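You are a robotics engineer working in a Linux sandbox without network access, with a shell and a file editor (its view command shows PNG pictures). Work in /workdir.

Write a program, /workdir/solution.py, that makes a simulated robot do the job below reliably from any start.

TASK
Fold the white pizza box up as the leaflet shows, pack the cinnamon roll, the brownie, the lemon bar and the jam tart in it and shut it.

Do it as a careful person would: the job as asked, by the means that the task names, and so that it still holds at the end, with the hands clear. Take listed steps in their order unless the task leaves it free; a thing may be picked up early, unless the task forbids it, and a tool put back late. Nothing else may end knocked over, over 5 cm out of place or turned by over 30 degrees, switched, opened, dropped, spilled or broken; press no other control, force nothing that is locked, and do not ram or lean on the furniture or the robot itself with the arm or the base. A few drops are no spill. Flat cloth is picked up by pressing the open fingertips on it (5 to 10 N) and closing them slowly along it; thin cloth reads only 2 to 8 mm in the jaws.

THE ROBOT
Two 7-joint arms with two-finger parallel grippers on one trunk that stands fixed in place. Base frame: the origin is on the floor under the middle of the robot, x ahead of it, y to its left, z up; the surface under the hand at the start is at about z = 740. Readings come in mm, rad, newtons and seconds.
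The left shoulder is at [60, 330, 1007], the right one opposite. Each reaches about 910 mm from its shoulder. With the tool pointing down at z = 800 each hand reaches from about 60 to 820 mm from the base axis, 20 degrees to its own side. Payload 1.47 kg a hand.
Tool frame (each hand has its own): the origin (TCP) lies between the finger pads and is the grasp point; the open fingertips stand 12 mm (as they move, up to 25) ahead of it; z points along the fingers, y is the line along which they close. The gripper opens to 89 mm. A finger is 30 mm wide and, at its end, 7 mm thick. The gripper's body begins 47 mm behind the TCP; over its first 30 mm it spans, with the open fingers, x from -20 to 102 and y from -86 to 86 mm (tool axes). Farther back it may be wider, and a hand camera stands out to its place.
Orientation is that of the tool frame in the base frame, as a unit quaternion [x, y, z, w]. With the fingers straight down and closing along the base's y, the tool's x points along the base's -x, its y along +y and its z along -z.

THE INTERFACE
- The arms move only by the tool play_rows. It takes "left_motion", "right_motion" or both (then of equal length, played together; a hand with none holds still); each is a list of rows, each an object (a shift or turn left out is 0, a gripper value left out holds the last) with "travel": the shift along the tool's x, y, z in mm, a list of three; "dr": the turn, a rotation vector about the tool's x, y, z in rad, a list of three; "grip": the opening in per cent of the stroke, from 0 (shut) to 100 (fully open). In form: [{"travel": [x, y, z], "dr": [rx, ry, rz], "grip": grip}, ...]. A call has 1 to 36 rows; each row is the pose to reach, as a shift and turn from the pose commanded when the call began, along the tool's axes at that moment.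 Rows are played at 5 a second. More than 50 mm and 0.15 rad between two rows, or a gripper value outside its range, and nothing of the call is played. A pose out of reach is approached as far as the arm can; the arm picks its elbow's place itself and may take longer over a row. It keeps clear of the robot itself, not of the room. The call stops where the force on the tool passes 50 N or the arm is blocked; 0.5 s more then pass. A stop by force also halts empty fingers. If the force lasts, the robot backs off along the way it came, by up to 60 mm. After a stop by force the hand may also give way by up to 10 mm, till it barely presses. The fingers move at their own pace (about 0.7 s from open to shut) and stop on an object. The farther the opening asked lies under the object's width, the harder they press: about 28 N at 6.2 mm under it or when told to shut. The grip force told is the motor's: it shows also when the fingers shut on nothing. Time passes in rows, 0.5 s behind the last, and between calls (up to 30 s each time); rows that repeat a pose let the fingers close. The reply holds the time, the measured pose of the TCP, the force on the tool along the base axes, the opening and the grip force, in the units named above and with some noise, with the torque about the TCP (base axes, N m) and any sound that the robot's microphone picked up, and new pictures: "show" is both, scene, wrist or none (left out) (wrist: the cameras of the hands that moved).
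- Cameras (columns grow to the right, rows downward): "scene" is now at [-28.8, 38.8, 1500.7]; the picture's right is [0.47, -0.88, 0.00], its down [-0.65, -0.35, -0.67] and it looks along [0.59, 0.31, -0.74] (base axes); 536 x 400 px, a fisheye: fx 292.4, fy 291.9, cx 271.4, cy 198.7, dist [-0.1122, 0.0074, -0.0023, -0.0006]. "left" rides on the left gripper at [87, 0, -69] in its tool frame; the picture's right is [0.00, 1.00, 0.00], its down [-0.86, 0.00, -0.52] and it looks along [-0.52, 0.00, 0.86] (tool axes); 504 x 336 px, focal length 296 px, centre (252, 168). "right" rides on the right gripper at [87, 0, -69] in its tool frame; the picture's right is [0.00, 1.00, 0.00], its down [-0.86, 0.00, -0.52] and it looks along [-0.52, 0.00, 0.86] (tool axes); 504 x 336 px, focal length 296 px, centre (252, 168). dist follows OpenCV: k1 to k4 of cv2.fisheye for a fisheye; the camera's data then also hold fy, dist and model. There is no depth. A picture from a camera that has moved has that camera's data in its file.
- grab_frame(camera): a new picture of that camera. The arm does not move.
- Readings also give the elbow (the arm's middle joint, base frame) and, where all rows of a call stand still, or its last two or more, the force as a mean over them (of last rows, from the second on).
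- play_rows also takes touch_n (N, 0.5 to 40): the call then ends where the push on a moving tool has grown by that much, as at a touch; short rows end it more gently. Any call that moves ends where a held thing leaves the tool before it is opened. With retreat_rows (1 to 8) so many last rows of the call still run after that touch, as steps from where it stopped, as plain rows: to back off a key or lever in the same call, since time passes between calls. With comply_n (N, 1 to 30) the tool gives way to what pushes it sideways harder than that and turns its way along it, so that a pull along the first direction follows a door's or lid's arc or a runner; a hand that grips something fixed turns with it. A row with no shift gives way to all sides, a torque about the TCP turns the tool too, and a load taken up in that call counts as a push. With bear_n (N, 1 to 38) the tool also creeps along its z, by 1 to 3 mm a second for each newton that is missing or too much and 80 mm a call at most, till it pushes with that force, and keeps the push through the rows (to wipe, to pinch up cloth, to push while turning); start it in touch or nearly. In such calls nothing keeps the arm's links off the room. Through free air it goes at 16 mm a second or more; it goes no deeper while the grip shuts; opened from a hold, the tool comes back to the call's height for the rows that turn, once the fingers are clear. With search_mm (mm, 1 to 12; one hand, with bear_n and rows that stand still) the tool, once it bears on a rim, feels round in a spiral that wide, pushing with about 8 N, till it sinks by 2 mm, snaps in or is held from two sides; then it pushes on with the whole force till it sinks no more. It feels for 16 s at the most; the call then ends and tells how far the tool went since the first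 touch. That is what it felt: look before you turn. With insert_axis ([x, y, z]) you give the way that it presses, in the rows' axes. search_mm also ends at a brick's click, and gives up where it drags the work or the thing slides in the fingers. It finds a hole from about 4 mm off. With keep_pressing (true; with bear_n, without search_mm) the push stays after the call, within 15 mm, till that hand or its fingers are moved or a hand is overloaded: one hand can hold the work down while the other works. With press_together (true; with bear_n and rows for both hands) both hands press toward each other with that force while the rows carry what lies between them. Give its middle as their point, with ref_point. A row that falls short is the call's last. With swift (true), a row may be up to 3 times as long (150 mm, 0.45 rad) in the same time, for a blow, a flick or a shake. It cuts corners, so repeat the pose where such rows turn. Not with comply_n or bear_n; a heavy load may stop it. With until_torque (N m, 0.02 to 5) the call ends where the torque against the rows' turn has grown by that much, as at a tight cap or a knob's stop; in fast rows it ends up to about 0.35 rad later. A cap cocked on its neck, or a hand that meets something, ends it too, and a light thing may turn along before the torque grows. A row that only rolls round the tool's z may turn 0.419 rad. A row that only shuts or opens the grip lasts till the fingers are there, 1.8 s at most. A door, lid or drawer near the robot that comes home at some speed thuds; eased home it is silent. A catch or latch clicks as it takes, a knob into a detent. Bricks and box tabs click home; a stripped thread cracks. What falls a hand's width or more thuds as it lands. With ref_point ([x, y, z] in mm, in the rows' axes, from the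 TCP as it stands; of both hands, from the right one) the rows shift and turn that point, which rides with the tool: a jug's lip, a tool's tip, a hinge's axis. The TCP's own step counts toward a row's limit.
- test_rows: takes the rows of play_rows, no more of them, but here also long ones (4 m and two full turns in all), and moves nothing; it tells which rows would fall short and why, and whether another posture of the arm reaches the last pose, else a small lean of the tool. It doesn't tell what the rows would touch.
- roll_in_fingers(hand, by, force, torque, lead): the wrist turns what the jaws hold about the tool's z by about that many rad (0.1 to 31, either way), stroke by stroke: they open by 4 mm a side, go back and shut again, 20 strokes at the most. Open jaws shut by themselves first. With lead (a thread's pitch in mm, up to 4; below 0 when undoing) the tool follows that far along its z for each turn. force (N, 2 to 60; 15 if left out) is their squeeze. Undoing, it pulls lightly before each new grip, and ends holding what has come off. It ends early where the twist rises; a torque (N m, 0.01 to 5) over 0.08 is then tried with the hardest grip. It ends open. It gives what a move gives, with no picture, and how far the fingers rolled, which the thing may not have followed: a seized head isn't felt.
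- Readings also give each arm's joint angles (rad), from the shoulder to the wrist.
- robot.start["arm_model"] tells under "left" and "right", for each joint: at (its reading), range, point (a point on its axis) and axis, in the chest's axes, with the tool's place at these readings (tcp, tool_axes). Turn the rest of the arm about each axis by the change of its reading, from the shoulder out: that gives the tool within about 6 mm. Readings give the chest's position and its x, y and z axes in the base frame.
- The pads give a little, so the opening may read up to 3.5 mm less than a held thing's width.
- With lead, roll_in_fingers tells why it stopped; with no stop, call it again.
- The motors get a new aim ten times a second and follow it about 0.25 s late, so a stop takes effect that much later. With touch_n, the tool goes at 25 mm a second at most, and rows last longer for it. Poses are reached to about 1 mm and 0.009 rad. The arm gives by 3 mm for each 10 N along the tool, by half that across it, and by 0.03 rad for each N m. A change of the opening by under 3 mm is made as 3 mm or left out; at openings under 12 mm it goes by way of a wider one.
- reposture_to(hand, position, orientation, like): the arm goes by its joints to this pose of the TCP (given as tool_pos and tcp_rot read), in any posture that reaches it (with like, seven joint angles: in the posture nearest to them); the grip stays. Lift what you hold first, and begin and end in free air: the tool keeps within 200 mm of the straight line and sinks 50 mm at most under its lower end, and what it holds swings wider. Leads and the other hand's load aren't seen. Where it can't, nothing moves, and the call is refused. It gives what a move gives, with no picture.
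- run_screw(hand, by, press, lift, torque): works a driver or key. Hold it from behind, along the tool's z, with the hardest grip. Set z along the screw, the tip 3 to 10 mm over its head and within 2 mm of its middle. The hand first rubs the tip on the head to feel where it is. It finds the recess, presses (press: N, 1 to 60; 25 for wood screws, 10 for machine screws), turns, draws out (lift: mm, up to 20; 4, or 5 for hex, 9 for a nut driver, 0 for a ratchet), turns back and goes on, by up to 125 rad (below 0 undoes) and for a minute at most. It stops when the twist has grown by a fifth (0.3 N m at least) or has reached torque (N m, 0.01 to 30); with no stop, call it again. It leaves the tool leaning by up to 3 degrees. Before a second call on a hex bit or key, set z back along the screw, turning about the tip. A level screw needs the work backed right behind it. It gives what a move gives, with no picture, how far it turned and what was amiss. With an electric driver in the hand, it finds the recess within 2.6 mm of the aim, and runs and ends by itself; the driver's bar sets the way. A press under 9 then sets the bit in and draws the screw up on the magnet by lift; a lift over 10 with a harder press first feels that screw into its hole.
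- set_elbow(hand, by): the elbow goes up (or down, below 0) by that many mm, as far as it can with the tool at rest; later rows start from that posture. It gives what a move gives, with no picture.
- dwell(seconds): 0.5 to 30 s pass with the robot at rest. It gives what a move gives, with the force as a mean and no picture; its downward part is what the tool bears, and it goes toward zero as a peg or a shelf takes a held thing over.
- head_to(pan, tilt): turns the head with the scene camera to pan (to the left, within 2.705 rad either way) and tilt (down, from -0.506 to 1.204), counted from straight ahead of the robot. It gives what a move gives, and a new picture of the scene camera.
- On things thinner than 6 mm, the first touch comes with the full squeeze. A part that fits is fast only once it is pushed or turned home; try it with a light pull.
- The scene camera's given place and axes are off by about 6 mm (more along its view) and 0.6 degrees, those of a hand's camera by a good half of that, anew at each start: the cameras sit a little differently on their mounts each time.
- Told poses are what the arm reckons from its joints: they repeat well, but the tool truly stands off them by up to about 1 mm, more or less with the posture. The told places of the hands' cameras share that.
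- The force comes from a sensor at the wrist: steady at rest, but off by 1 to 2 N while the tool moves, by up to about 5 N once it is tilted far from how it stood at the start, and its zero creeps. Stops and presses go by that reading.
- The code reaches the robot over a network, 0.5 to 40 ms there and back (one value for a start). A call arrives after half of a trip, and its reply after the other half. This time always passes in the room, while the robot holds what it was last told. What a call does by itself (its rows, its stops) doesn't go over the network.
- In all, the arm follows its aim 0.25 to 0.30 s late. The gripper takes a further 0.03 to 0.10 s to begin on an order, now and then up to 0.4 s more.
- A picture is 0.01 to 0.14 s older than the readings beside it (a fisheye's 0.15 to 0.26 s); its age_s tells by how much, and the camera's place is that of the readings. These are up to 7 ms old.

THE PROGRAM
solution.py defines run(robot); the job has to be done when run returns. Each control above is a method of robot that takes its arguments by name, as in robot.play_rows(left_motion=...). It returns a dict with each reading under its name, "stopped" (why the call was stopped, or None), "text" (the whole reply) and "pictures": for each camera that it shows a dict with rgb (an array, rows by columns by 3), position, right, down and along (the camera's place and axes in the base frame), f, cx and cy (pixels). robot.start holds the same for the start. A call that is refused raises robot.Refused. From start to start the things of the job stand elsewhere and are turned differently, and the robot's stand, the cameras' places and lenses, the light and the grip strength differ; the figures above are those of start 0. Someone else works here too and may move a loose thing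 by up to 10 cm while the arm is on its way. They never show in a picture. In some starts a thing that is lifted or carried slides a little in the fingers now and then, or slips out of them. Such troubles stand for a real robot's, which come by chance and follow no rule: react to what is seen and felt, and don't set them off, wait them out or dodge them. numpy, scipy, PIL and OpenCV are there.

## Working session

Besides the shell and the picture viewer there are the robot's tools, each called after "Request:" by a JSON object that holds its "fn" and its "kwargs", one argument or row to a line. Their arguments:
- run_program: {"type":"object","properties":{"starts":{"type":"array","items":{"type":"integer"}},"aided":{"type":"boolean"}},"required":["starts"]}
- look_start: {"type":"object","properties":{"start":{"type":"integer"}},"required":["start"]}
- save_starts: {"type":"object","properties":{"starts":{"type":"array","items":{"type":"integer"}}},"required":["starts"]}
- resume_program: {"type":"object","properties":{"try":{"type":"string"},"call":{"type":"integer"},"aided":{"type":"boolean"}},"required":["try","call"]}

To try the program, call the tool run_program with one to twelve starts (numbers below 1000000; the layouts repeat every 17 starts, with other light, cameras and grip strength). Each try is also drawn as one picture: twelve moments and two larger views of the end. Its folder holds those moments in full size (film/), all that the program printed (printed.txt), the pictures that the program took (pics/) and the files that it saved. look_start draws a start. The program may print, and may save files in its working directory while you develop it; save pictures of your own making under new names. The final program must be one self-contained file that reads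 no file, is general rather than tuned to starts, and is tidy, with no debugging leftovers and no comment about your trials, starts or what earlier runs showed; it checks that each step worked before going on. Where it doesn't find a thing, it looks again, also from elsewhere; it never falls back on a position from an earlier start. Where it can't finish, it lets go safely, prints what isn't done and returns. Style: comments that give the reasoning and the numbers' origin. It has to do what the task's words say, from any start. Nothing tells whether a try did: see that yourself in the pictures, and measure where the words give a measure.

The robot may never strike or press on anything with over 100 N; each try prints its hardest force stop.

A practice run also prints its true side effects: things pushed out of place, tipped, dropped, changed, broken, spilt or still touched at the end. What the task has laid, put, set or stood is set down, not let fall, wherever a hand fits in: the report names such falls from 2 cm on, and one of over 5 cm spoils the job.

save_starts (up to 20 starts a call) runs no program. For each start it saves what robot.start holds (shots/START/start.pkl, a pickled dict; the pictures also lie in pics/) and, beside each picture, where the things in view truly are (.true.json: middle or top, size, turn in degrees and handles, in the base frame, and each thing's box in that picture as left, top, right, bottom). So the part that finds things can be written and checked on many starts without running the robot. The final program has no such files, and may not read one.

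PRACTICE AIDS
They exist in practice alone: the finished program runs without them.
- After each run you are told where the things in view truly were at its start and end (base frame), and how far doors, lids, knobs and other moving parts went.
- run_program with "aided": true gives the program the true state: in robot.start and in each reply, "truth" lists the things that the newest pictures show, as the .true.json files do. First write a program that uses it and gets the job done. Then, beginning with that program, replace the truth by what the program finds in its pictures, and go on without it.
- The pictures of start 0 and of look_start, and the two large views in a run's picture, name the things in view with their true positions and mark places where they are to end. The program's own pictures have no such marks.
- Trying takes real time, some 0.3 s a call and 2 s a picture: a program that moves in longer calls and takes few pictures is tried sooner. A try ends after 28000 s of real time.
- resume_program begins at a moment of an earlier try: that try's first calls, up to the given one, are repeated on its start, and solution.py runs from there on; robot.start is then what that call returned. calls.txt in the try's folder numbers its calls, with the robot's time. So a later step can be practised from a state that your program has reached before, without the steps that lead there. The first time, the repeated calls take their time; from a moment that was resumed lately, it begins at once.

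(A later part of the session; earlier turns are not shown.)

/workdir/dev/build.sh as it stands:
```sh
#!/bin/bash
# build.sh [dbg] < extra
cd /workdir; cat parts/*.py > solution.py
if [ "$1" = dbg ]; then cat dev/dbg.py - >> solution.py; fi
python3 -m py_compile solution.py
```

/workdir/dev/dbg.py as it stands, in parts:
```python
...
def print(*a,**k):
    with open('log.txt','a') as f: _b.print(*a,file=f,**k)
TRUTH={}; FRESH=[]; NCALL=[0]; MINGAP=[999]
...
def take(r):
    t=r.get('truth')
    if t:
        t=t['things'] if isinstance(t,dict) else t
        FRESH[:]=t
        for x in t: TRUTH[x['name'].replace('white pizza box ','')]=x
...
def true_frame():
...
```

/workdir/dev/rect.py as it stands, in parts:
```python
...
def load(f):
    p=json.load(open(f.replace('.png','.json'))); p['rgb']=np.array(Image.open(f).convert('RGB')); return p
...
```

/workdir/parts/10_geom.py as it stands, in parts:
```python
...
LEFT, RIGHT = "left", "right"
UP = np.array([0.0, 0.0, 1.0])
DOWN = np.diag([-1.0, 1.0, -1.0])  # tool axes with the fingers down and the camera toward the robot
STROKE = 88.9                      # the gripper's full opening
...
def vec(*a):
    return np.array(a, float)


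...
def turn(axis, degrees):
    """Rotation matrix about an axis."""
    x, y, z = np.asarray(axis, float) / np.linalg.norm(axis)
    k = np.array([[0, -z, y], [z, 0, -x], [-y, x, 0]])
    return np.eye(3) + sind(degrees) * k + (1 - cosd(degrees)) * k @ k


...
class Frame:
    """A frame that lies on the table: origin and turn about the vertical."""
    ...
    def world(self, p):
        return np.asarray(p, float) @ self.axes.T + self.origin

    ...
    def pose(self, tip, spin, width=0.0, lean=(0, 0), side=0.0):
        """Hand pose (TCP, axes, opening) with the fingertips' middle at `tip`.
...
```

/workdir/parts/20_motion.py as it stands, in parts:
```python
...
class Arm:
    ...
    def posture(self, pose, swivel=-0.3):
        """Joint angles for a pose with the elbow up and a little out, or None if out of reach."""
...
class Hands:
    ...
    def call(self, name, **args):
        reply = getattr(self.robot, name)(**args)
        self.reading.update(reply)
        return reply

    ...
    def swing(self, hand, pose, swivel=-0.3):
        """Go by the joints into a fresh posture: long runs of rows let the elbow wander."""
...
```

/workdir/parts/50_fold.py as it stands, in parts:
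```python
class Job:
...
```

View /workdir/runs/037_start2/film.png

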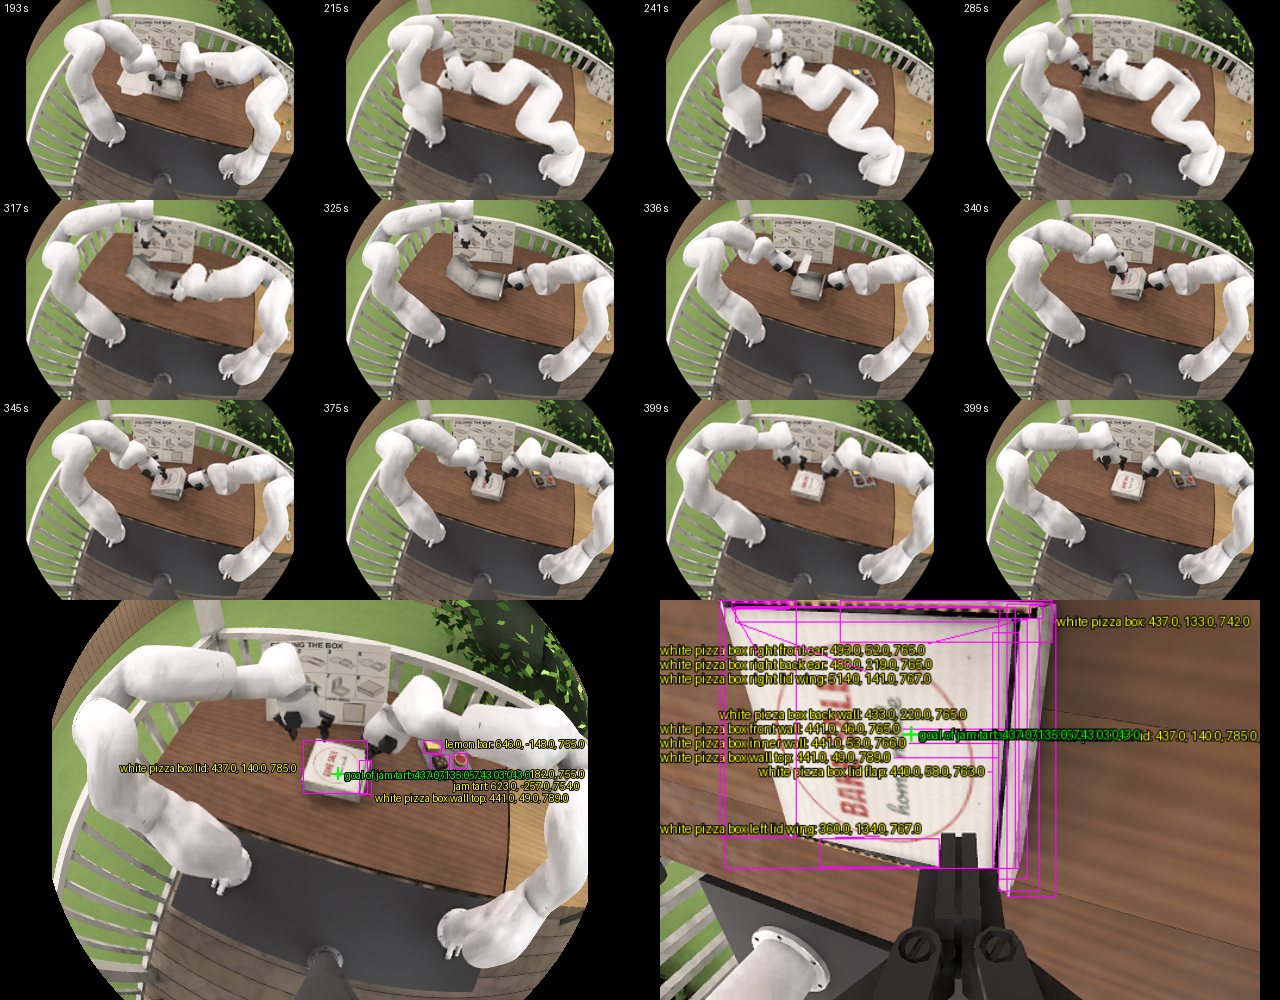

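```bash
cd /workdir; cat dev/tops.py dev/rect.py; ls dev shots/0 shots/0/pics; python3 - <<'E'
import json,glob,pickle
for i in range(17):
    T={}
    for f in glob.glob(f'shots/{i}/pics/*.true.json'):
        t=json.load(open(f)); t=t['things'] if isinstance(t,dict) else t
        for x in t: T[x['name']]=x
    s=pickle.load(open(f'shots/{i}/start.pkl','rb'))
    g=lambda n:(T[n]['centre'],T[n].get('yaw')) if n in T else None
    print(i,g('white pizza box'),g('baking tin'),g('leaflet'),s['left_tool_pos'],s['right_tool_pos'],s['head pan, tilt'],s['chest position'], [n for n in T if not n.startswith('white') and n not in ('baking tin','leaflet','brownie','lemon bar','jam tart','cinnamon roll')])
E
```

```text
import sys; sys.path.insert(0,'dev')
from rect import *
import pickle
S=0.27
x,y=np.meshgrid(np.arange(950,50,-1/S),np.arange(900,-560,-1/S),indexing='ij')
X=np.stack([x,y,x*0+740],-1)
outs=[]
for s in range(17):
    p=pickle.load(open(f'shots/{s}/start.pkl','rb'))['pictures']['scene']
    u,v=proj(p,X); im=cv2.remap(p['rgb'],(u-.5).astype('f4'),(v-.5).astype('f4'),cv2.INTER_LINEAR)
    for t in range(200,950,200): cv2.line(im,(0,int((950-t)*S)),(999,int((950-t)*S)),(0,255,255),1)
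    for t in range(-400,900,200): cv2.line(im,(int((900-t)*S),0),(int((900-t)*S),999),(0,255,255) if t else (255,0,0),1)
    cv2.putText(im,str(s),(5,20),0,.7,(255,0,0),2)
    outs.append(im)
outs+= [outs[0]*0]*3
Image.fromarray(np.vstack([np.hstack(outs[i:i+4]) for i in range(0,20,4)])).save('dev/a.png')
import numpy as np, json, cv2
from PIL import Image
def load(f):
    p=json.load(open(f.replace('.png','.json'))); p['rgb']=np.array(Image.open(f).convert('RGB')); return p
def proj(p,X):
    d=X-np.array(p['position']); x=d@np.array(p['right']); y=d@np.array(p['down']); z=d@np.array(p['along'])
    if 'dist' in p:
        r=np.hypot(x,y); th=np.arctan2(r,z); k=p['dist']; td=th*(1+k[0]*th**2+k[1]*th**4+k[2]*th**6+k[3]*th**8)
        s=td/np.maximum(r,1e-9); return p['cx']+p['f']*x*s, p['cy']+p['fy']*y*s
    return p['cx']+p['f']*x/z, p['cy']+p['f']*y/z
if __name__=='__main__':
    a=np.radians(-22.5); c=np.array([463,300.])
    S=3
    v,u=np.meshgrid(np.arange(-200,350,1/S),np.arange(-145,145,1/S))
    X=np.stack([c[0]+np.cos(a)*u-np.sin(a)*v,c[1]+np.sin(a)*u+np.cos(a)*v,u*0+743],-1)
    out=np.zeros(u.shape+(3,),np.uint8)
    for n,m in [('011',v<999),('015',(v>150)&(u<45)),('014',(v>-20)&(v<=150)&(u<45)),('012',(v<=-20)&(u<45))]:
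        p=load(f'runs/003_start0/pics/{n}_left.png'); x,y=proj(p,X)
        im=cv2.remap(p['rgb'],(x-.5).astype('f4'),(y-.5).astype('f4'),cv2.INTER_CUBIC); ok=m&(x>0)&(x<504)&(y>0)&(y<336)
        out[ok]=im[ok]
    for t in range(-200,350,20):
        cv2.line(out,((t+200)*S,0),((t+200)*S,out.shape[0]),(0,120,255),1); cv2.putText(out,str(t),((t+200)*S+2,12),0,.4,(255,255,0))
    for t in range(-140,145,20):
        cv2.line(out,(0,(t+145)*S),(out.shape[1],(t+145)*S),(0,120,255),1); cv2.putText(out,str(t),(2,(t+145)*S-2),0,.4,(255,255,0))
    Image.fromarray(out).save('dev/a.png')
dev:
a.png
b.png
build.sh
dbg.py
fing.py
hinge.py
kin.py
l.sh
last.sh
lib0.py
lib1.py
logp.py
m0.png
m1.png
mk.sh
mont.py
off.py
rect.py
sim.py
t1.py
t2.py
tab.py
tops.py
x35.py
x37.py

shots/0:
pics
start.pkl

shots/0/pics:
000_left.json
000_left.png
000_left.true.json
000_right.json
000_right.png
000_right.true.json
000_scene.json
000_scene.png
000_scene.true.json
0 ([463.0, 300.0, 741.0], -23.0) ([443.0, -85.0, 744.0], -29.0) ([748.0, 79.0, 873.0], -87.0) [398.6, 235.9, 1082.3] [458.2, -64.7, 1007.8] [0.489, 0.836] [0.0, 0.1, 1007.1] []
1 ([413.0, 235.0, 741.0], 20.0) ([500.0, -100.0, 744.0], 86.0) ([727.0, 359.0, 873.0], -98.0) [555.1, 350.2, 980.5] [444.4, -128.3, 988.9] [-0.246, 1.201] [-0.1, 0.1, 1007.0] []
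2 ([435.0, 121.0, 741.0], 8.0) None None [454.4, 86.3, 1007.4] [423.5, -186.7, 1028.1] [0.319, 1.075] [-0.0, 0.1, 1007.0] []
3 ([418.0, 75.0, 741.0], 12.0) None None [460.5, 45.4, 1010.3] [392.8, -337.8, 1071.0] [-0.279, 0.932] [-0.0, -0.1, 1007.1] []
4 ([411.0, 188.0, 741.0], 171.0) ([599.0, -217.0, 744.0], 3.0) None [443.9, 130.8, 1022.1] [577.6, -297.7, 1000.1] [-0.3, 1.201] [-0.1, 0.1, 1007.2] []
5 ([357.0, 258.0, 741.0], 14.0) ([419.0, -115.0, 744.0], -85.0) None [429.9, 172.6, 1027.0] [434.2, -160.7, 1002.2] [0.276, 1.021] [-0.2, 0.1, 1006.9] []
6 ([481.0, 61.0, 741.0], 5.0) None None [454.4, 92.7, 975.2] [425.8, -322.5, 1065.5] [0.321, 1.089] [-0.2, 0.1, 1006.9] []
7 ([512.0, 219.0, 741.0], 51.0) ([609.0, -115.0, 744.0], -18.0) None [445.7, 253.2, 1008.7] [434.3, -160.4, 997.1] [0.129, 0.812] [0.0, 0.0, 1007.0] []
8 ([425.0, 164.0, 741.0], -29.0) ([439.0, -138.0, 744.0], 128.0) None [438.6, 147.3, 1023.7] [489.0, -253.0, 1015.6] [0.07, 0.838] [-0.2, -0.1, 1007.0] []
9 ([447.0, 170.0, 741.0], -3.0) ([459.0, -127.0, 744.0], 76.0) None [428.7, 173.5, 1042.1] [397.1, -237.4, 1057.3] [0.349, 0.981] [0.0, -0.0, 1007.2] []
10 ([371.0, 221.0, 741.0], -39.0) ([402.0, -153.0, 744.0], -46.0) None [427.0, 177.4, 1073.3] [441.3, -139.6, 993.6] [0.119, 0.984] [-0.1, 0.2, 1007.1] []
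11 ([388.0, 175.0, 741.0], 10.0) ([508.0, -223.0, 744.0], 159.0) None [445.5, 125.3, 1011.7] [479.0, -293.0, 1000.5] [0.079, 0.953] [-0.0, -0.0, 1007.0] []
12 ([439.0, 46.0, 741.0], 11.0) None None [461.5, 30.0, 1009.0] [437.4, -468.5, 1038.4] [-0.255, 1.079] [0.1, -0.1, 1007.0] []
13 ([347.0, 82.0, 741.0], 15.0) ([441.0, -310.0, 744.0], -40.0) None [387.9, 51.8, 1082.4] [549.2, -329.9, 966.0] [-0.541, 0.864] [0.0, 0.0, 1007.0] []
14 ([422.0, 226.0, 741.0], -7.0) ([416.0, -141.0, 744.0], 18.0) None [423.5, 186.8, 1038.2] [428.1, -174.3, 1063.1] [0.644, 1.026] [0.1, -0.1, 1007.0] []
15 ([462.0, 350.0, 741.0], -41.0) ([601.0, -25.0, 744.0], 125.0) None [437.7, 306.0, 1044.0] [449.1, -112.0, 975.1] [0.768, 0.902] [-0.0, 0.1, 1007.0] []
16 ([518.0, 208.0, 741.0], 49.0) ([614.0, -189.0, 744.0], 88.0) None [420.0, 194.7, 1045.1] [540.2, -281.9, 982.5] [-0.122, 0.934] [-0.0, -0.2, 1006.9] []
```

```bash
cd /workdir; python3 dev/tops.py; cat dev/sim.py; cat shots/0/pics/000_left.json; python3 -c "
import pickle
s=pickle.load(open('shots/0/start.pkl','rb')); print(s.keys()); print({k:(v if k!='rgb' else v.shape) for k,v in s['pictures']['scene'].items()}); print(s['arm_model']['left']['range'])"
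```

```text
# offline geometry checks
import pickle,glob
for _f in ('10_geom','20_motion'): exec(open(f'/workdir/parts/{_f}.py').read())
_s=open('/workdir/dev/dbg.py').read(); exec(_s[_s.index('def balls'):_s.index('def take')])
np.set_printoptions(precision=1, suppress=True, linewidth=170)
ST=pickle.load(open('/workdir/shots/2/start.pkl','rb'))
ARM={h:Arm(ST,h) for h in (LEFT,RIGHT)}
def pairgap(pl,pr,sl=-.3,sr=-.3,v=True):
    ql=ARM[LEFT].posture(pl,sl); qr=ARM[RIGHT].posture(pr,sr)
    if ql is None or qr is None:
        if v: print('unreachable',ql,qr)
        return -99
    g=gap(balls(ARM[LEFT],ql,pl[2]),balls(ARM[RIGHT],qr,pr[2]))
    if v: print('gap %.0f'%g[0],g[1].round(),'L',ql,'R',qr)
    return g[0]
def boxpts(lo,hi,s=4):
    g=np.stack(np.meshgrid(*[np.linspace(a,b,max(2,int(abs(b-a)/s)+1)) for a,b in zip(lo,hi)]),-1).reshape(-1,3)
    return g[(np.isclose(g,lo)|np.isclose(g,hi)).any(1)]
def grip_points(pose):
    p,R,w=pose; t=finger_reach(w); out={}
    for n,sy in (('f+',1),('f-',-1)):
        f=np.vstack([boxpts((-15,w/2,t-6),(15,w/2+6,t),3),boxpts((-15,w/2,t-40),(15,w/2+13,t-6),3)])
        out[n]=f*(1,sy,1)
        k=np.vstack([boxpts((-15,w/2+5,t-60),(15,w/2+30,t-42)),boxpts((-15,30,t-70),(15,50+w*.4,t-57))])
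        out['k'+n[1]]=k*(1,sy,1)
    out['body']=np.vstack([boxpts((-30,-53,-140),(30,53,-47),6),boxpts((-55,-15,-125),(-30,15,-80),6)])
    out['cam']=np.vstack([boxpts((72,-22,-100),(105,22,-55),6),boxpts((30,-15,-125),(90,15,-100),6)])
    return {n:p+a@R.T for n,a in out.items()}
def panels(B,**a):
    """name -> (origin, axes, lo, hi) boxes; angles in degrees"""
    g=lambda n:a.get(n,0); out={}
    def hinge(par,pt,axis,ang):
        R0,t0=par; S=turn(axis,ang); pt=vec(*pt,1.3); return R0@S, R0@(pt-S@pt)+t0
    root=(B.axes,B.origin)
    def add(n,T,u,v): out[n]=(T[1],T[0],vec(min(u),min(v),0),vec(max(u),max(v),2.6))
    add('base',root,(-81.4,81.4),(-86.6,86.6))
    for s,n in ((-1,'l'),(1,'r')):
        T=hinge(root,(s*81.4,0),(0,-s,0),g(n+'s')); add(n+'s',T,(s*81.4,s*129),(-83.3,83.3))
        add(n+'fe',hinge(T,(0,-83.3),(-1,0,0),g(n+'fe')),(s*84,s*127),(-83.3,-141.5))
        add(n+'be',hinge(T,(0,83.3),(1,0,0),g(n+'be')),(s*84,s*127),(83.3,137))
    T=hinge(root,(0,-86.6),(-1,0,0),g('fw')); add('fw',T,(-83,83),(-86.6,-133.6))
    T=hinge(T,(0,-133.6),(-1,0,0),g('wt')); add('wt',T,(-80,80),(-133.6,-140.5))
    T=hinge(T,(0,-140.5),(-1,0,0),g('iw')); add('iw',T,(-78,78),(-140.5,-186))
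    T=hinge(root,(0,86.6),(1,0,0),g('bw')); add('bw',T,(-82,82),(86.6,133.3))
    T=hinge(T,(0,133.3),(1,0,0),g('l')); add('l',T,(-77,77),(133.3,297))
    add('lf',hinge(T,(0,297),(1,0,0),g('lf')),(-70,70),(297,336))
    for s,n in ((-1,'l'),(1,'r')): add(n+'lw',hinge(T,(s*76.5,0),(0,-s,0),g(n+'lw')),(s*76.5,s*116),(155,285))
    return out
def clearance(pose,P,lim=12,v=True,skip=('base',)):
    res=[]
    for gn,pts in grip_points(pose).items():
        z=pts[:,2].min()-740
        if z<lim and gn[0]!='f': res.append((z,gn,'table'))
        for n,(o,R,lo,hi) in P.items():
            if n in skip: continue
            q=(pts-o)@R; d=np.linalg.norm(np.maximum(np.maximum(lo-q,q-hi),0),axis=1).min()
            if d<lim: res.append((d,gn,n))
    res.sort()
    if v: print('   ',' '.join(f'{g}/{n}={d:.0f}' for d,g,n in res))
    return res
{"position": [312.8, 235.3, 1152.8], "right": [-0.0028, 1.0, 0.0005], "down": [0.8563, 0.0022, 0.5164], "along": [0.5164, 0.0019, -0.8563], "f": 296.1, "cx": 252.0, "cy": 168.0, "age_s": 0.029}dict_keys(['stopped', 'text', 'time', 'left_tool_pos', 'left_tcp_rot', 'left_force', 'left_moment', 'left_grip_width', 'left_finger_force', 'left_joint angles', 'left_elbow', 'right_tool_pos', 'right_tcp_rot', 'right_force', 'right_moment', 'right_grip_width', 'right_finger_force', 'right_joint angles', 'right_elbow', 'chest position', 'chest axes', 'head pan, tilt', 'pictures', 'arm_model'])
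{'position': array([ -28.8,   38.8, 1500.7]), 'right': array([ 0.4692, -0.8831,  0.    ]), 'down': array([-0.6548, -0.3479, -0.671 ]), 'along': array([ 0.5925,  0.3149, -0.7415]), 'f': 292.4, 'cx': 271.4, 'cy': 198.7, 'fy': 291.9, 'dist': array([-0.1122,  0.0074, -0.0023, -0.0006]), 'model': 'fisheye', 'age_s': 0.172, 'rgb': (400, 536, 3)}
[[-3.05433, 3.05433], [-2.02458, 2.05949], [-3.05433, 3.05433], [-0.05236, 3.15905], [-3.05433, 3.05433], [-1.65806, 3.10669], [-3.05433, 3.05433]]
```

View /workdir/dev/a.png

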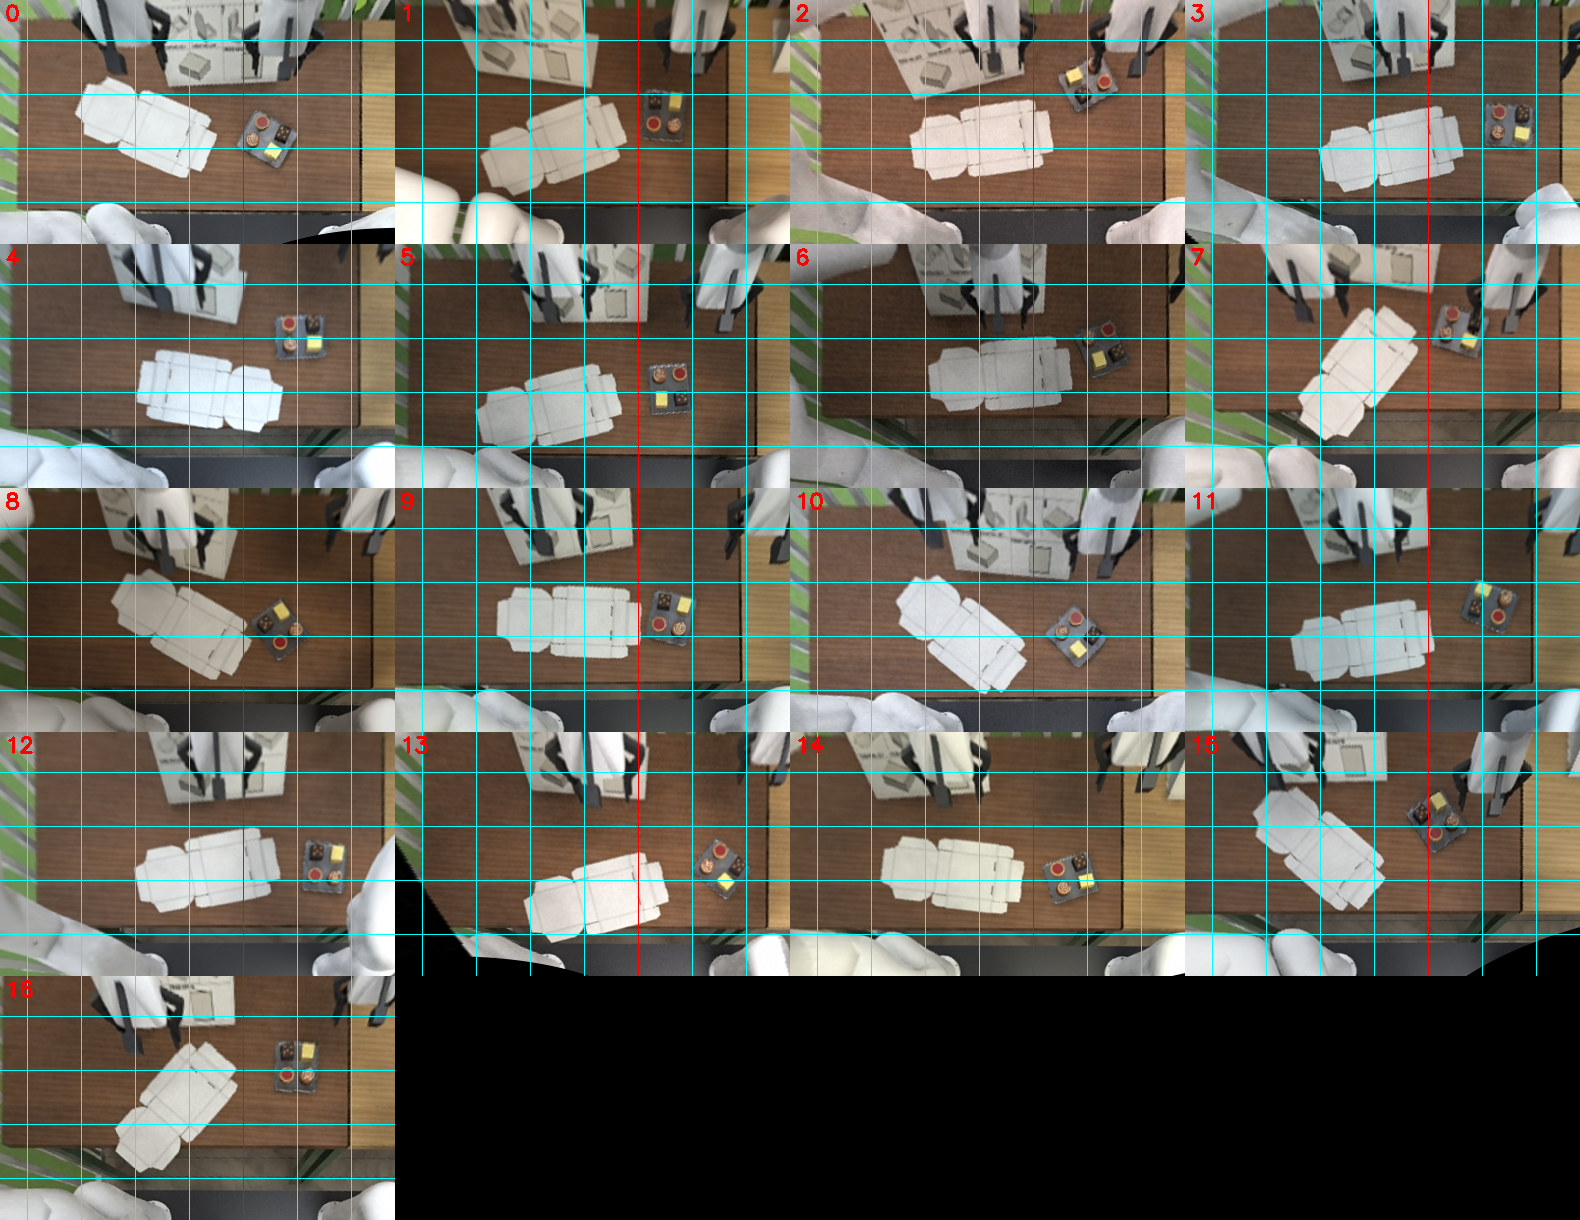

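```bash
cd /workdir; ls runs/003_start0/pics/*.png runs/037_start2/pics/*.png runs/025_start2/pics/*.png runs/034_start2/pics/*.png | tr '\n' ' '; cat dev/mont.py; python3 dev/mont.py dev/a.png 4 0.8 shots/{0,1,2,4,6,7,8,10,11,13,15,16}/pics/000_left.png
```

```text
runs/003_start0/pics/000_left.png runs/003_start0/pics/000_right.png runs/003_start0/pics/000_scene.png runs/003_start0/pics/002_left.png runs/003_start0/pics/003_left.png runs/003_start0/pics/005_left.png runs/003_start0/pics/006_left.png runs/003_start0/pics/007_left.png runs/003_start0/pics/008_left.png runs/003_start0/pics/010_left.png runs/003_start0/pics/011_left.png runs/003_start0/pics/012_left.png runs/003_start0/pics/014_left.png runs/003_start0/pics/015_left.png runs/003_start0/pics/018_right.png runs/025_start2/pics/114_right.png runs/025_start2/pics/116_right.png runs/025_start2/pics/119_right.png runs/025_start2/pics/121_right.png runs/025_start2/pics/123_right.png runs/025_start2/pics/125_right.png runs/025_start2/pics/127_right.png runs/025_start2/pics/129_right.png runs/025_start2/pics/131_right.png runs/025_start2/pics/132_scene.png runs/034_start2/pics/252_scene.png runs/034_start2/pics/256_right.png runs/034_start2/pics/267_right.png runs/034_start2/pics/273_right.png runs/034_start2/pics/282_right.png runs/034_start2/pics/289_right.png runs/034_start2/pics/298_right.png runs/034_start2/pics/305_right.png runs/034_start2/pics/314_right.png runs/037_start2/pics/235_scene.png runs/037_start2/pics/237_scene.png runs/037_start2/pics/242_scene.png runs/037_start2/pics/244_scene.png runs/037_start2/pics/246_scene.png runs/037_start2/pics/248_scene.png runs/037_start2/pics/250_scene.png runs/037_start2/pics/252_scene.png runs/037_start2/pics/254_right.png runs/037_start2/pics/256_right.png runs/037_start2/pics/258_right.png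 runs/037_start2/pics/260_right.png runs/037_start2/pics/262_right.png runs/037_start2/pics/264_right.png runs/037_start2/pics/267_right.png runs/037_start2/pics/271_scene.png runs/037_start2/pics/273_scene.png runs/037_start2/pics/275_scene.png runs/037_start2/pics/278_scene.png import sys
from PIL import Image
out=sys.argv[1]; cols=int(sys.argv[2]); sc=float(sys.argv[3]); fl=sys.argv[4:]
flip=False
if fl[0]=='flip': flip=True; fl=fl[1:]
ims=[Image.open(f).convert('RGB') for f in fl]
if flip: ims=[i.rotate(180) for i in ims]
ims=[i.resize((int(i.width*sc),int(i.height*sc)),Image.LANCZOS) for i in ims]
w=max(i.width for i in ims);h=max(i.height for i in ims)
W=Image.new('RGB',(w*cols,h*((len(ims)+cols-1)//cols)))
for k,i in enumerate(ims): W.paste(i,(w*(k%cols),h*(k//cols)))
W.save(out)
```

View /workdir/dev/a.png

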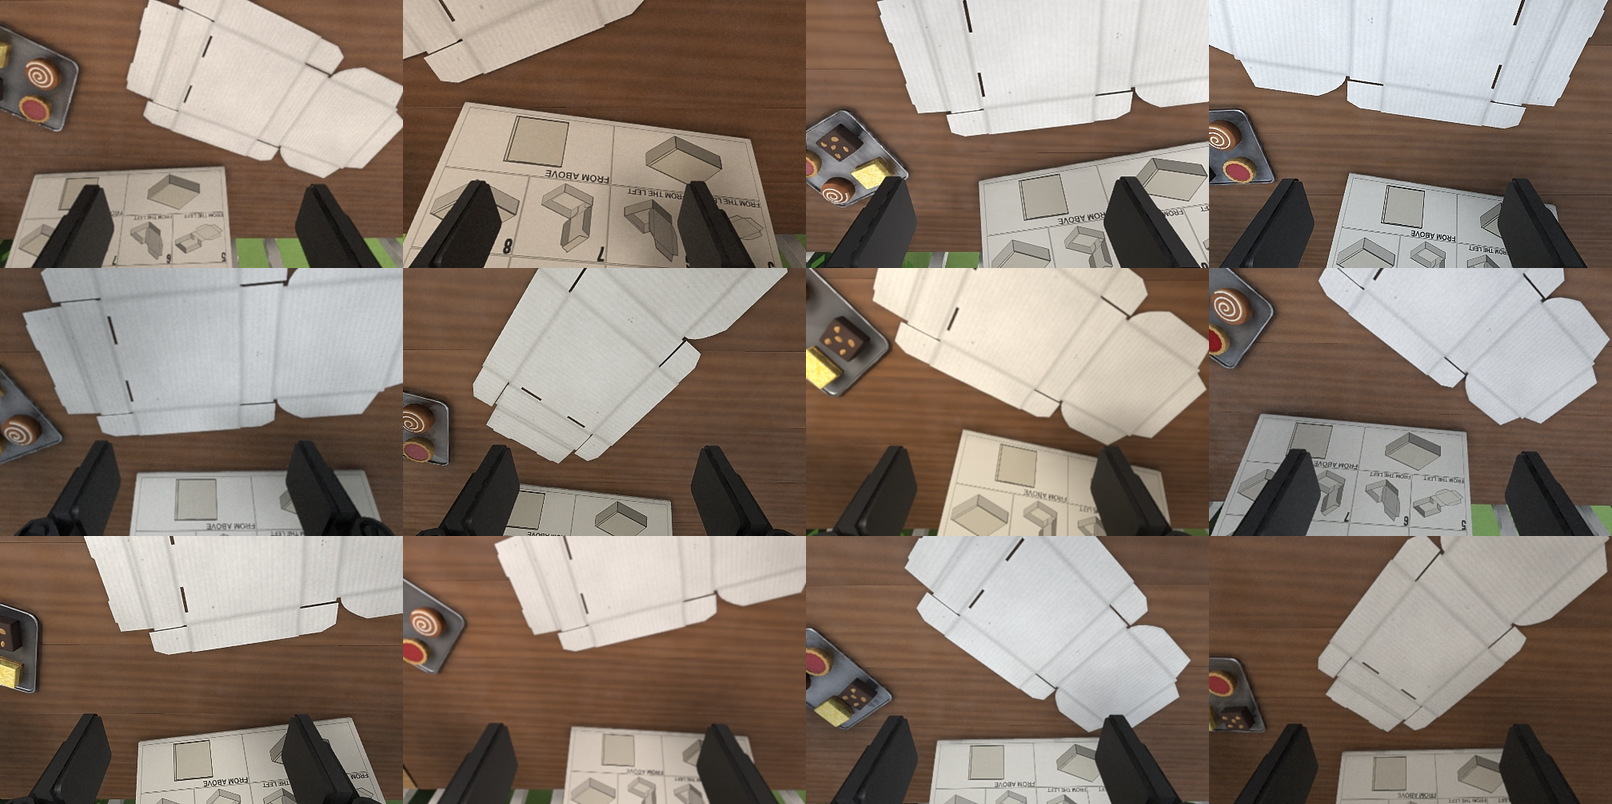

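```bash
cd /workdir; python3 - <<'E'
import json,glob,pickle,collections
S=collections.defaultdict(set)
for i in range(17):
    for f in glob.glob(f'shots/{i}/pics/*.true.json'):
        t=json.load(open(f)); t=t['things'] if isinstance(t,dict) else t
        for x in t: S[x['name']].add(str(x.get('size')))
for k,v in S.items(): print(k,v)
t=json.load(open('shots/0/pics/000_scene.true.json')); t=t['things'] if isinstance(t,dict) else t
for x in t[:7]: print(x)
E
python3 dev/rect.py
```

```text
white pizza box {'[163.0, 173.0, 3.0]'}
cinnamon roll {'[51.0, 51.0, 28.0]'}
white pizza box inside {'[136.0, 136.0]'}
brownie {'[46.0, 46.0, 23.0]'}
lemon bar {'[42.0, 52.0, 22.0]'}
jam tart {'[52.0, 52.0, 20.0]'}
baking tin {'[155.0, 180.0, 8.0]'}
white pizza box front wall {'None'}
white pizza box inner wall {'None'}
white pizza box wall top {'None'}
white pizza box left front ear {'None'}
white pizza box right front ear {'None'}
white pizza box left side {'None'}
leaflet {'[420.0, 193.0, 265.0]'}
white pizza box right side {'None'}
white pizza box back wall {'None'}
white pizza box right back ear {'None'}
white pizza box right lid wing {'None'}
white pizza box lid {'None'}
white pizza box left back ear {'None'}
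white pizza box left lid wing {'None'}
{'name': 'white pizza box', 'centre': [463.0, 300.0, 741.0], 'size': [163.0, 173.0, 3.0], 'yaw': -23.0, 'tilt': 0, 'foot_top_z': [740.0, 743.0], 'box': [236, 205, 308, 261]}
{'name': 'cinnamon roll', 'centre': [432.0, -30.0, 758.0], 'size': [51.0, 51.0, 28.0], 'yaw': -29.0, 'tilt': 0, 'foot_top_z': [744.0, 771.0], 'box': [355, 267, 374, 285]}
{'name': 'white pizza box inside', 'top': [464.0, 302.0, 743.0], 'size': [136.0, 136.0], 'yaw': -23.0}
{'name': 'brownie', 'centre': [454.0, -140.0, 755.0], 'size': [46.0, 46.0, 23.0], 'yaw': -24.0, 'tilt': 0, 'foot_top_z': [744.0, 767.0], 'box': [386, 271, 408, 294]}
{'name': 'lemon bar', 'centre': [390.0, -105.0, 755.0], 'size': [42.0, 52.0, 22.0], 'yaw': -33.0, 'tilt': 0, 'foot_top_z': [744.0, 766.0], 'box': [370, 284, 394, 308]}
{'name': 'jam tart', 'centre': [495.0, -64.0, 754.0], 'size': [52.0, 52.0, 20.0], 'yaw': -29.0, 'tilt': 0, 'foot_top_z': [744.0, 764.0], 'box': [372, 255, 389, 272]}
{'name': 'baking tin', 'centre': [443.0, -85.0, 744.0], 'size': [155.0, 180.0, 8.0], 'yaw': -29.0, 'tilt': 0, 'foot_top_z': [740.0, 748.0], 'box': [342, 247, 415, 319]}
```

View /workdir/dev/a.png

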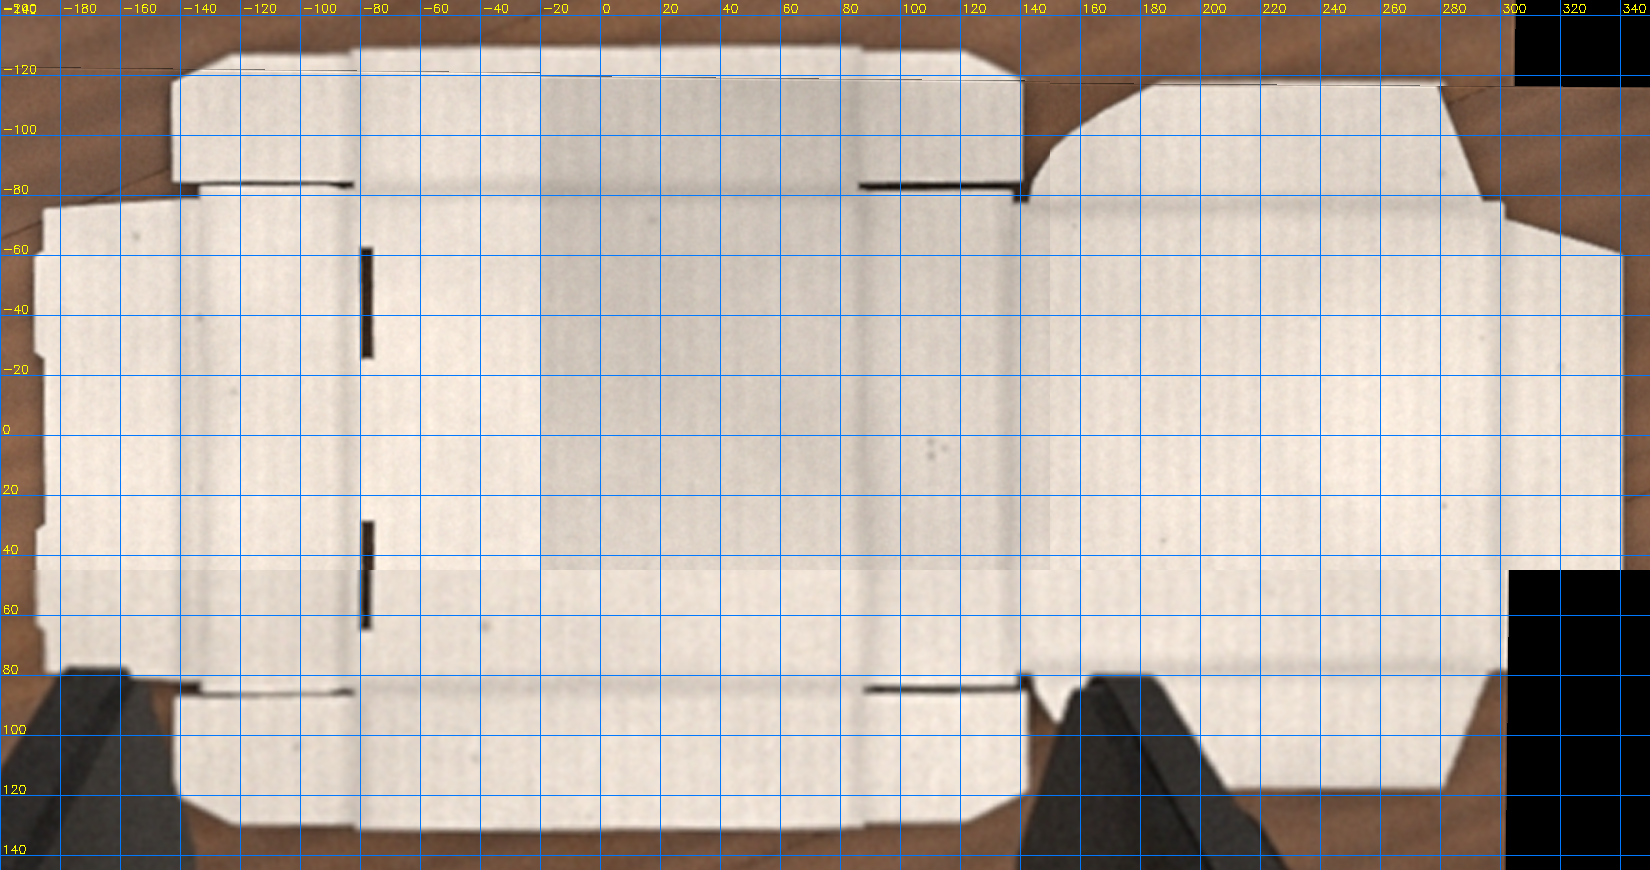

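```bash
cd /workdir; python3 dev/mont.py dev/a.png 3 1.05 runs/025_start2/pics/{114,129,131}_right.png runs/037_start2/pics/{254,258,264}_right.png runs/034_start2/pics/{256,273}_right.png runs/037_start2/pics/235_scene.png
```

```text
(no output)
```

View /workdir/dev/a.png

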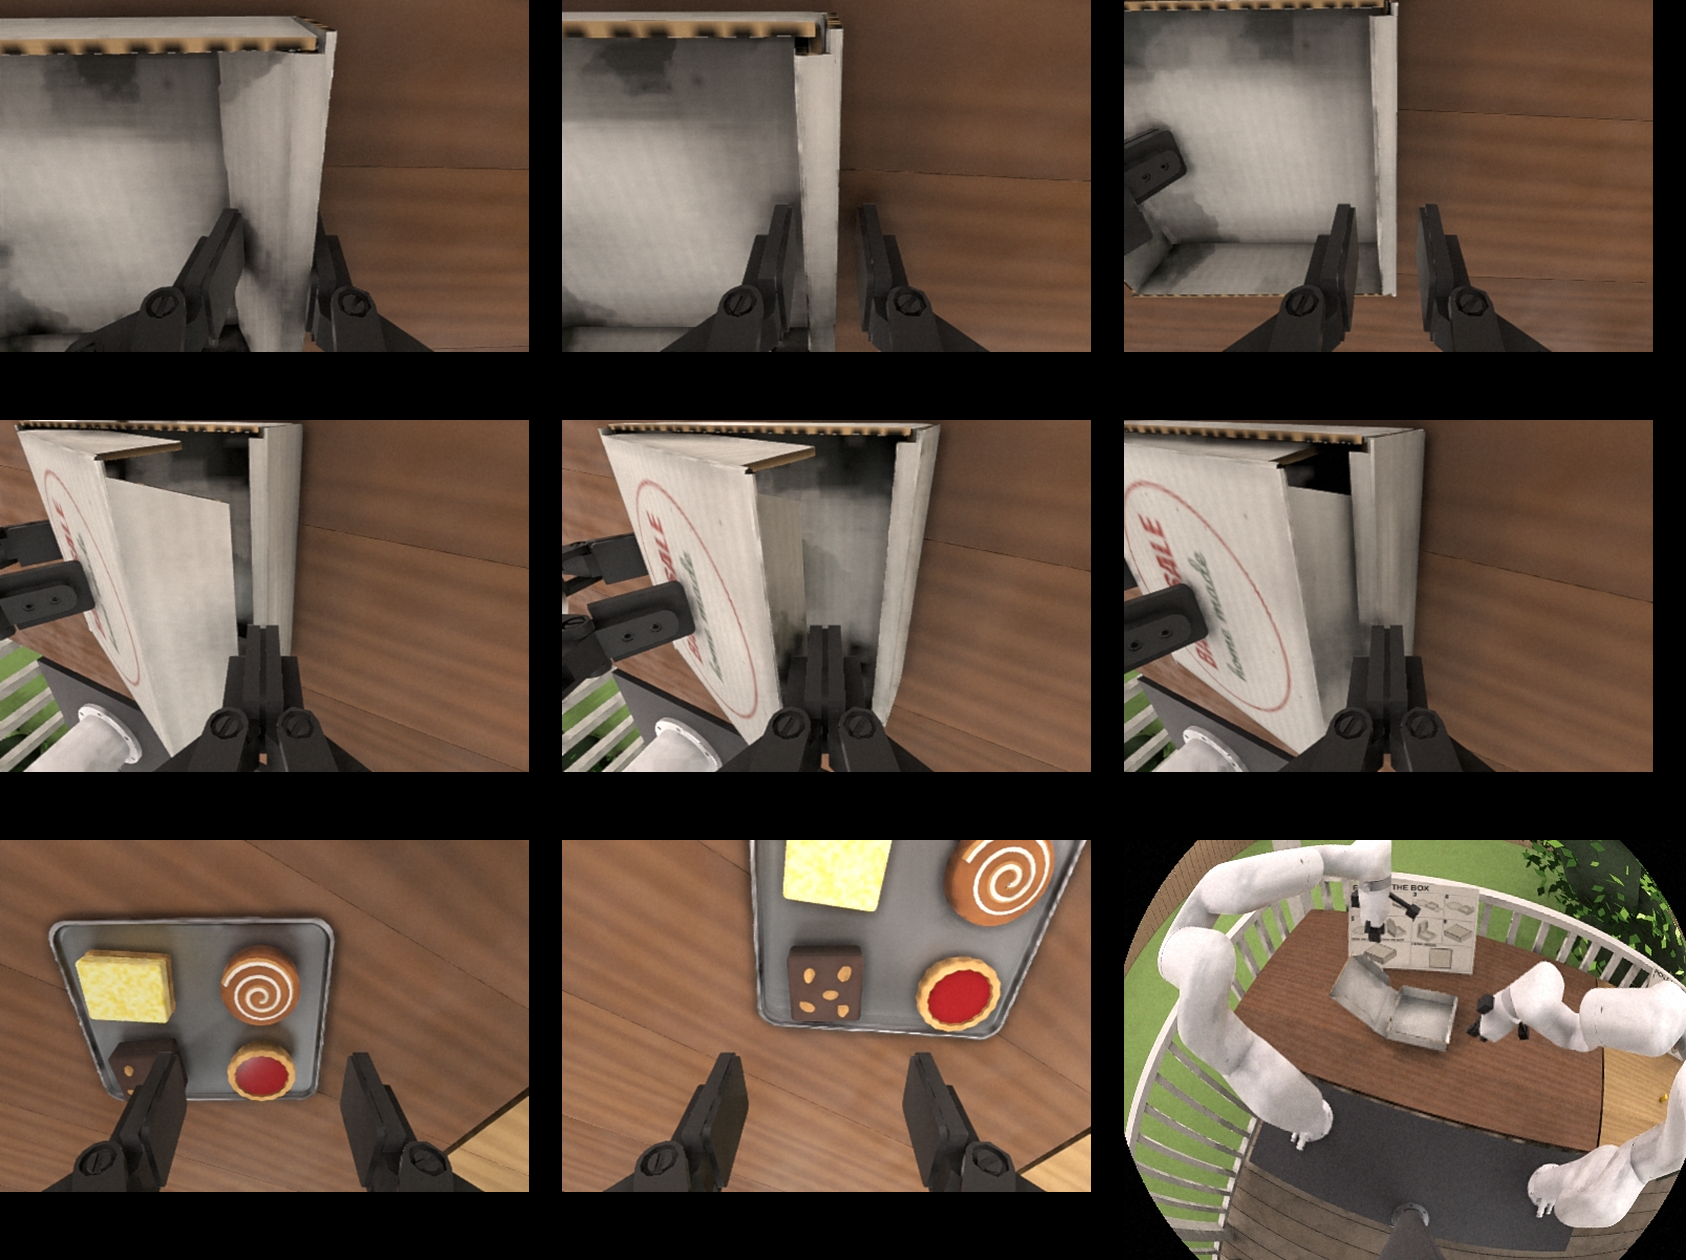

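```bash
cd /workdir; cat > dev/x38.py <<'E'
def viewpose(F,at,height,spin,tilt=20,width=STROKE):
    axes=F.axes@turn(UP,spin)@DOWN@turn((0,1,0),tilt)
    return F.world((*at,height))-axes@vec(87,0,-69),axes,width
def run(robot):
    take(robot.start); J=Job(robot); H=J.hands
    T=Frame(0,0,740,0)
    park={LEFT:T.pose((330,560,270),180,STROKE),RIGHT:T.pose((330,-400,270),-180,STROKE)}
    for h in (RIGHT,LEFT): H.swing(h,park[h])
    take(H.call('head_to',pan=0.25,tilt=1.0))
    B=true_frame(); print(B.origin,B.yaw)
    C=Frame(*B.world((0,60,0)),0)
    def look(h,F,at,ht,spin,tilt=20):
        for t in (tilt,tilt/2,0):
            p=viewpose(F,at,ht,spin,t)
            if H.arm[h].posture(p) is not None:
                try: H.swing(h,p)
                except robot.Refused as e: print('refused',h,at,spin,e); return
                H.call('grab_frame',camera=h); return
        print('unreachable',h,at,spin)
    look(LEFT,C,(30,0),330,180); look(LEFT,C,(0,-120),190,90); look(LEFT,C,(0,100),190,270)
    H.swing(LEFT,park[LEFT])
    look(RIGHT,C,(30,-100),300,-180); look(RIGHT,C,(0,0),190,-90); look(RIGHT,C,(0,-200),190,-270)
    look(RIGHT,T,(540,-180),400,-180)
    for n,sp in (('brownie',-180),('cinnamon roll',-250)):
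        look(RIGHT,T,TRUTH[n]['centre'][:2],190,sp)
E
dev/build.sh dbg < dev/x38.py
```

```text
(no output)
```

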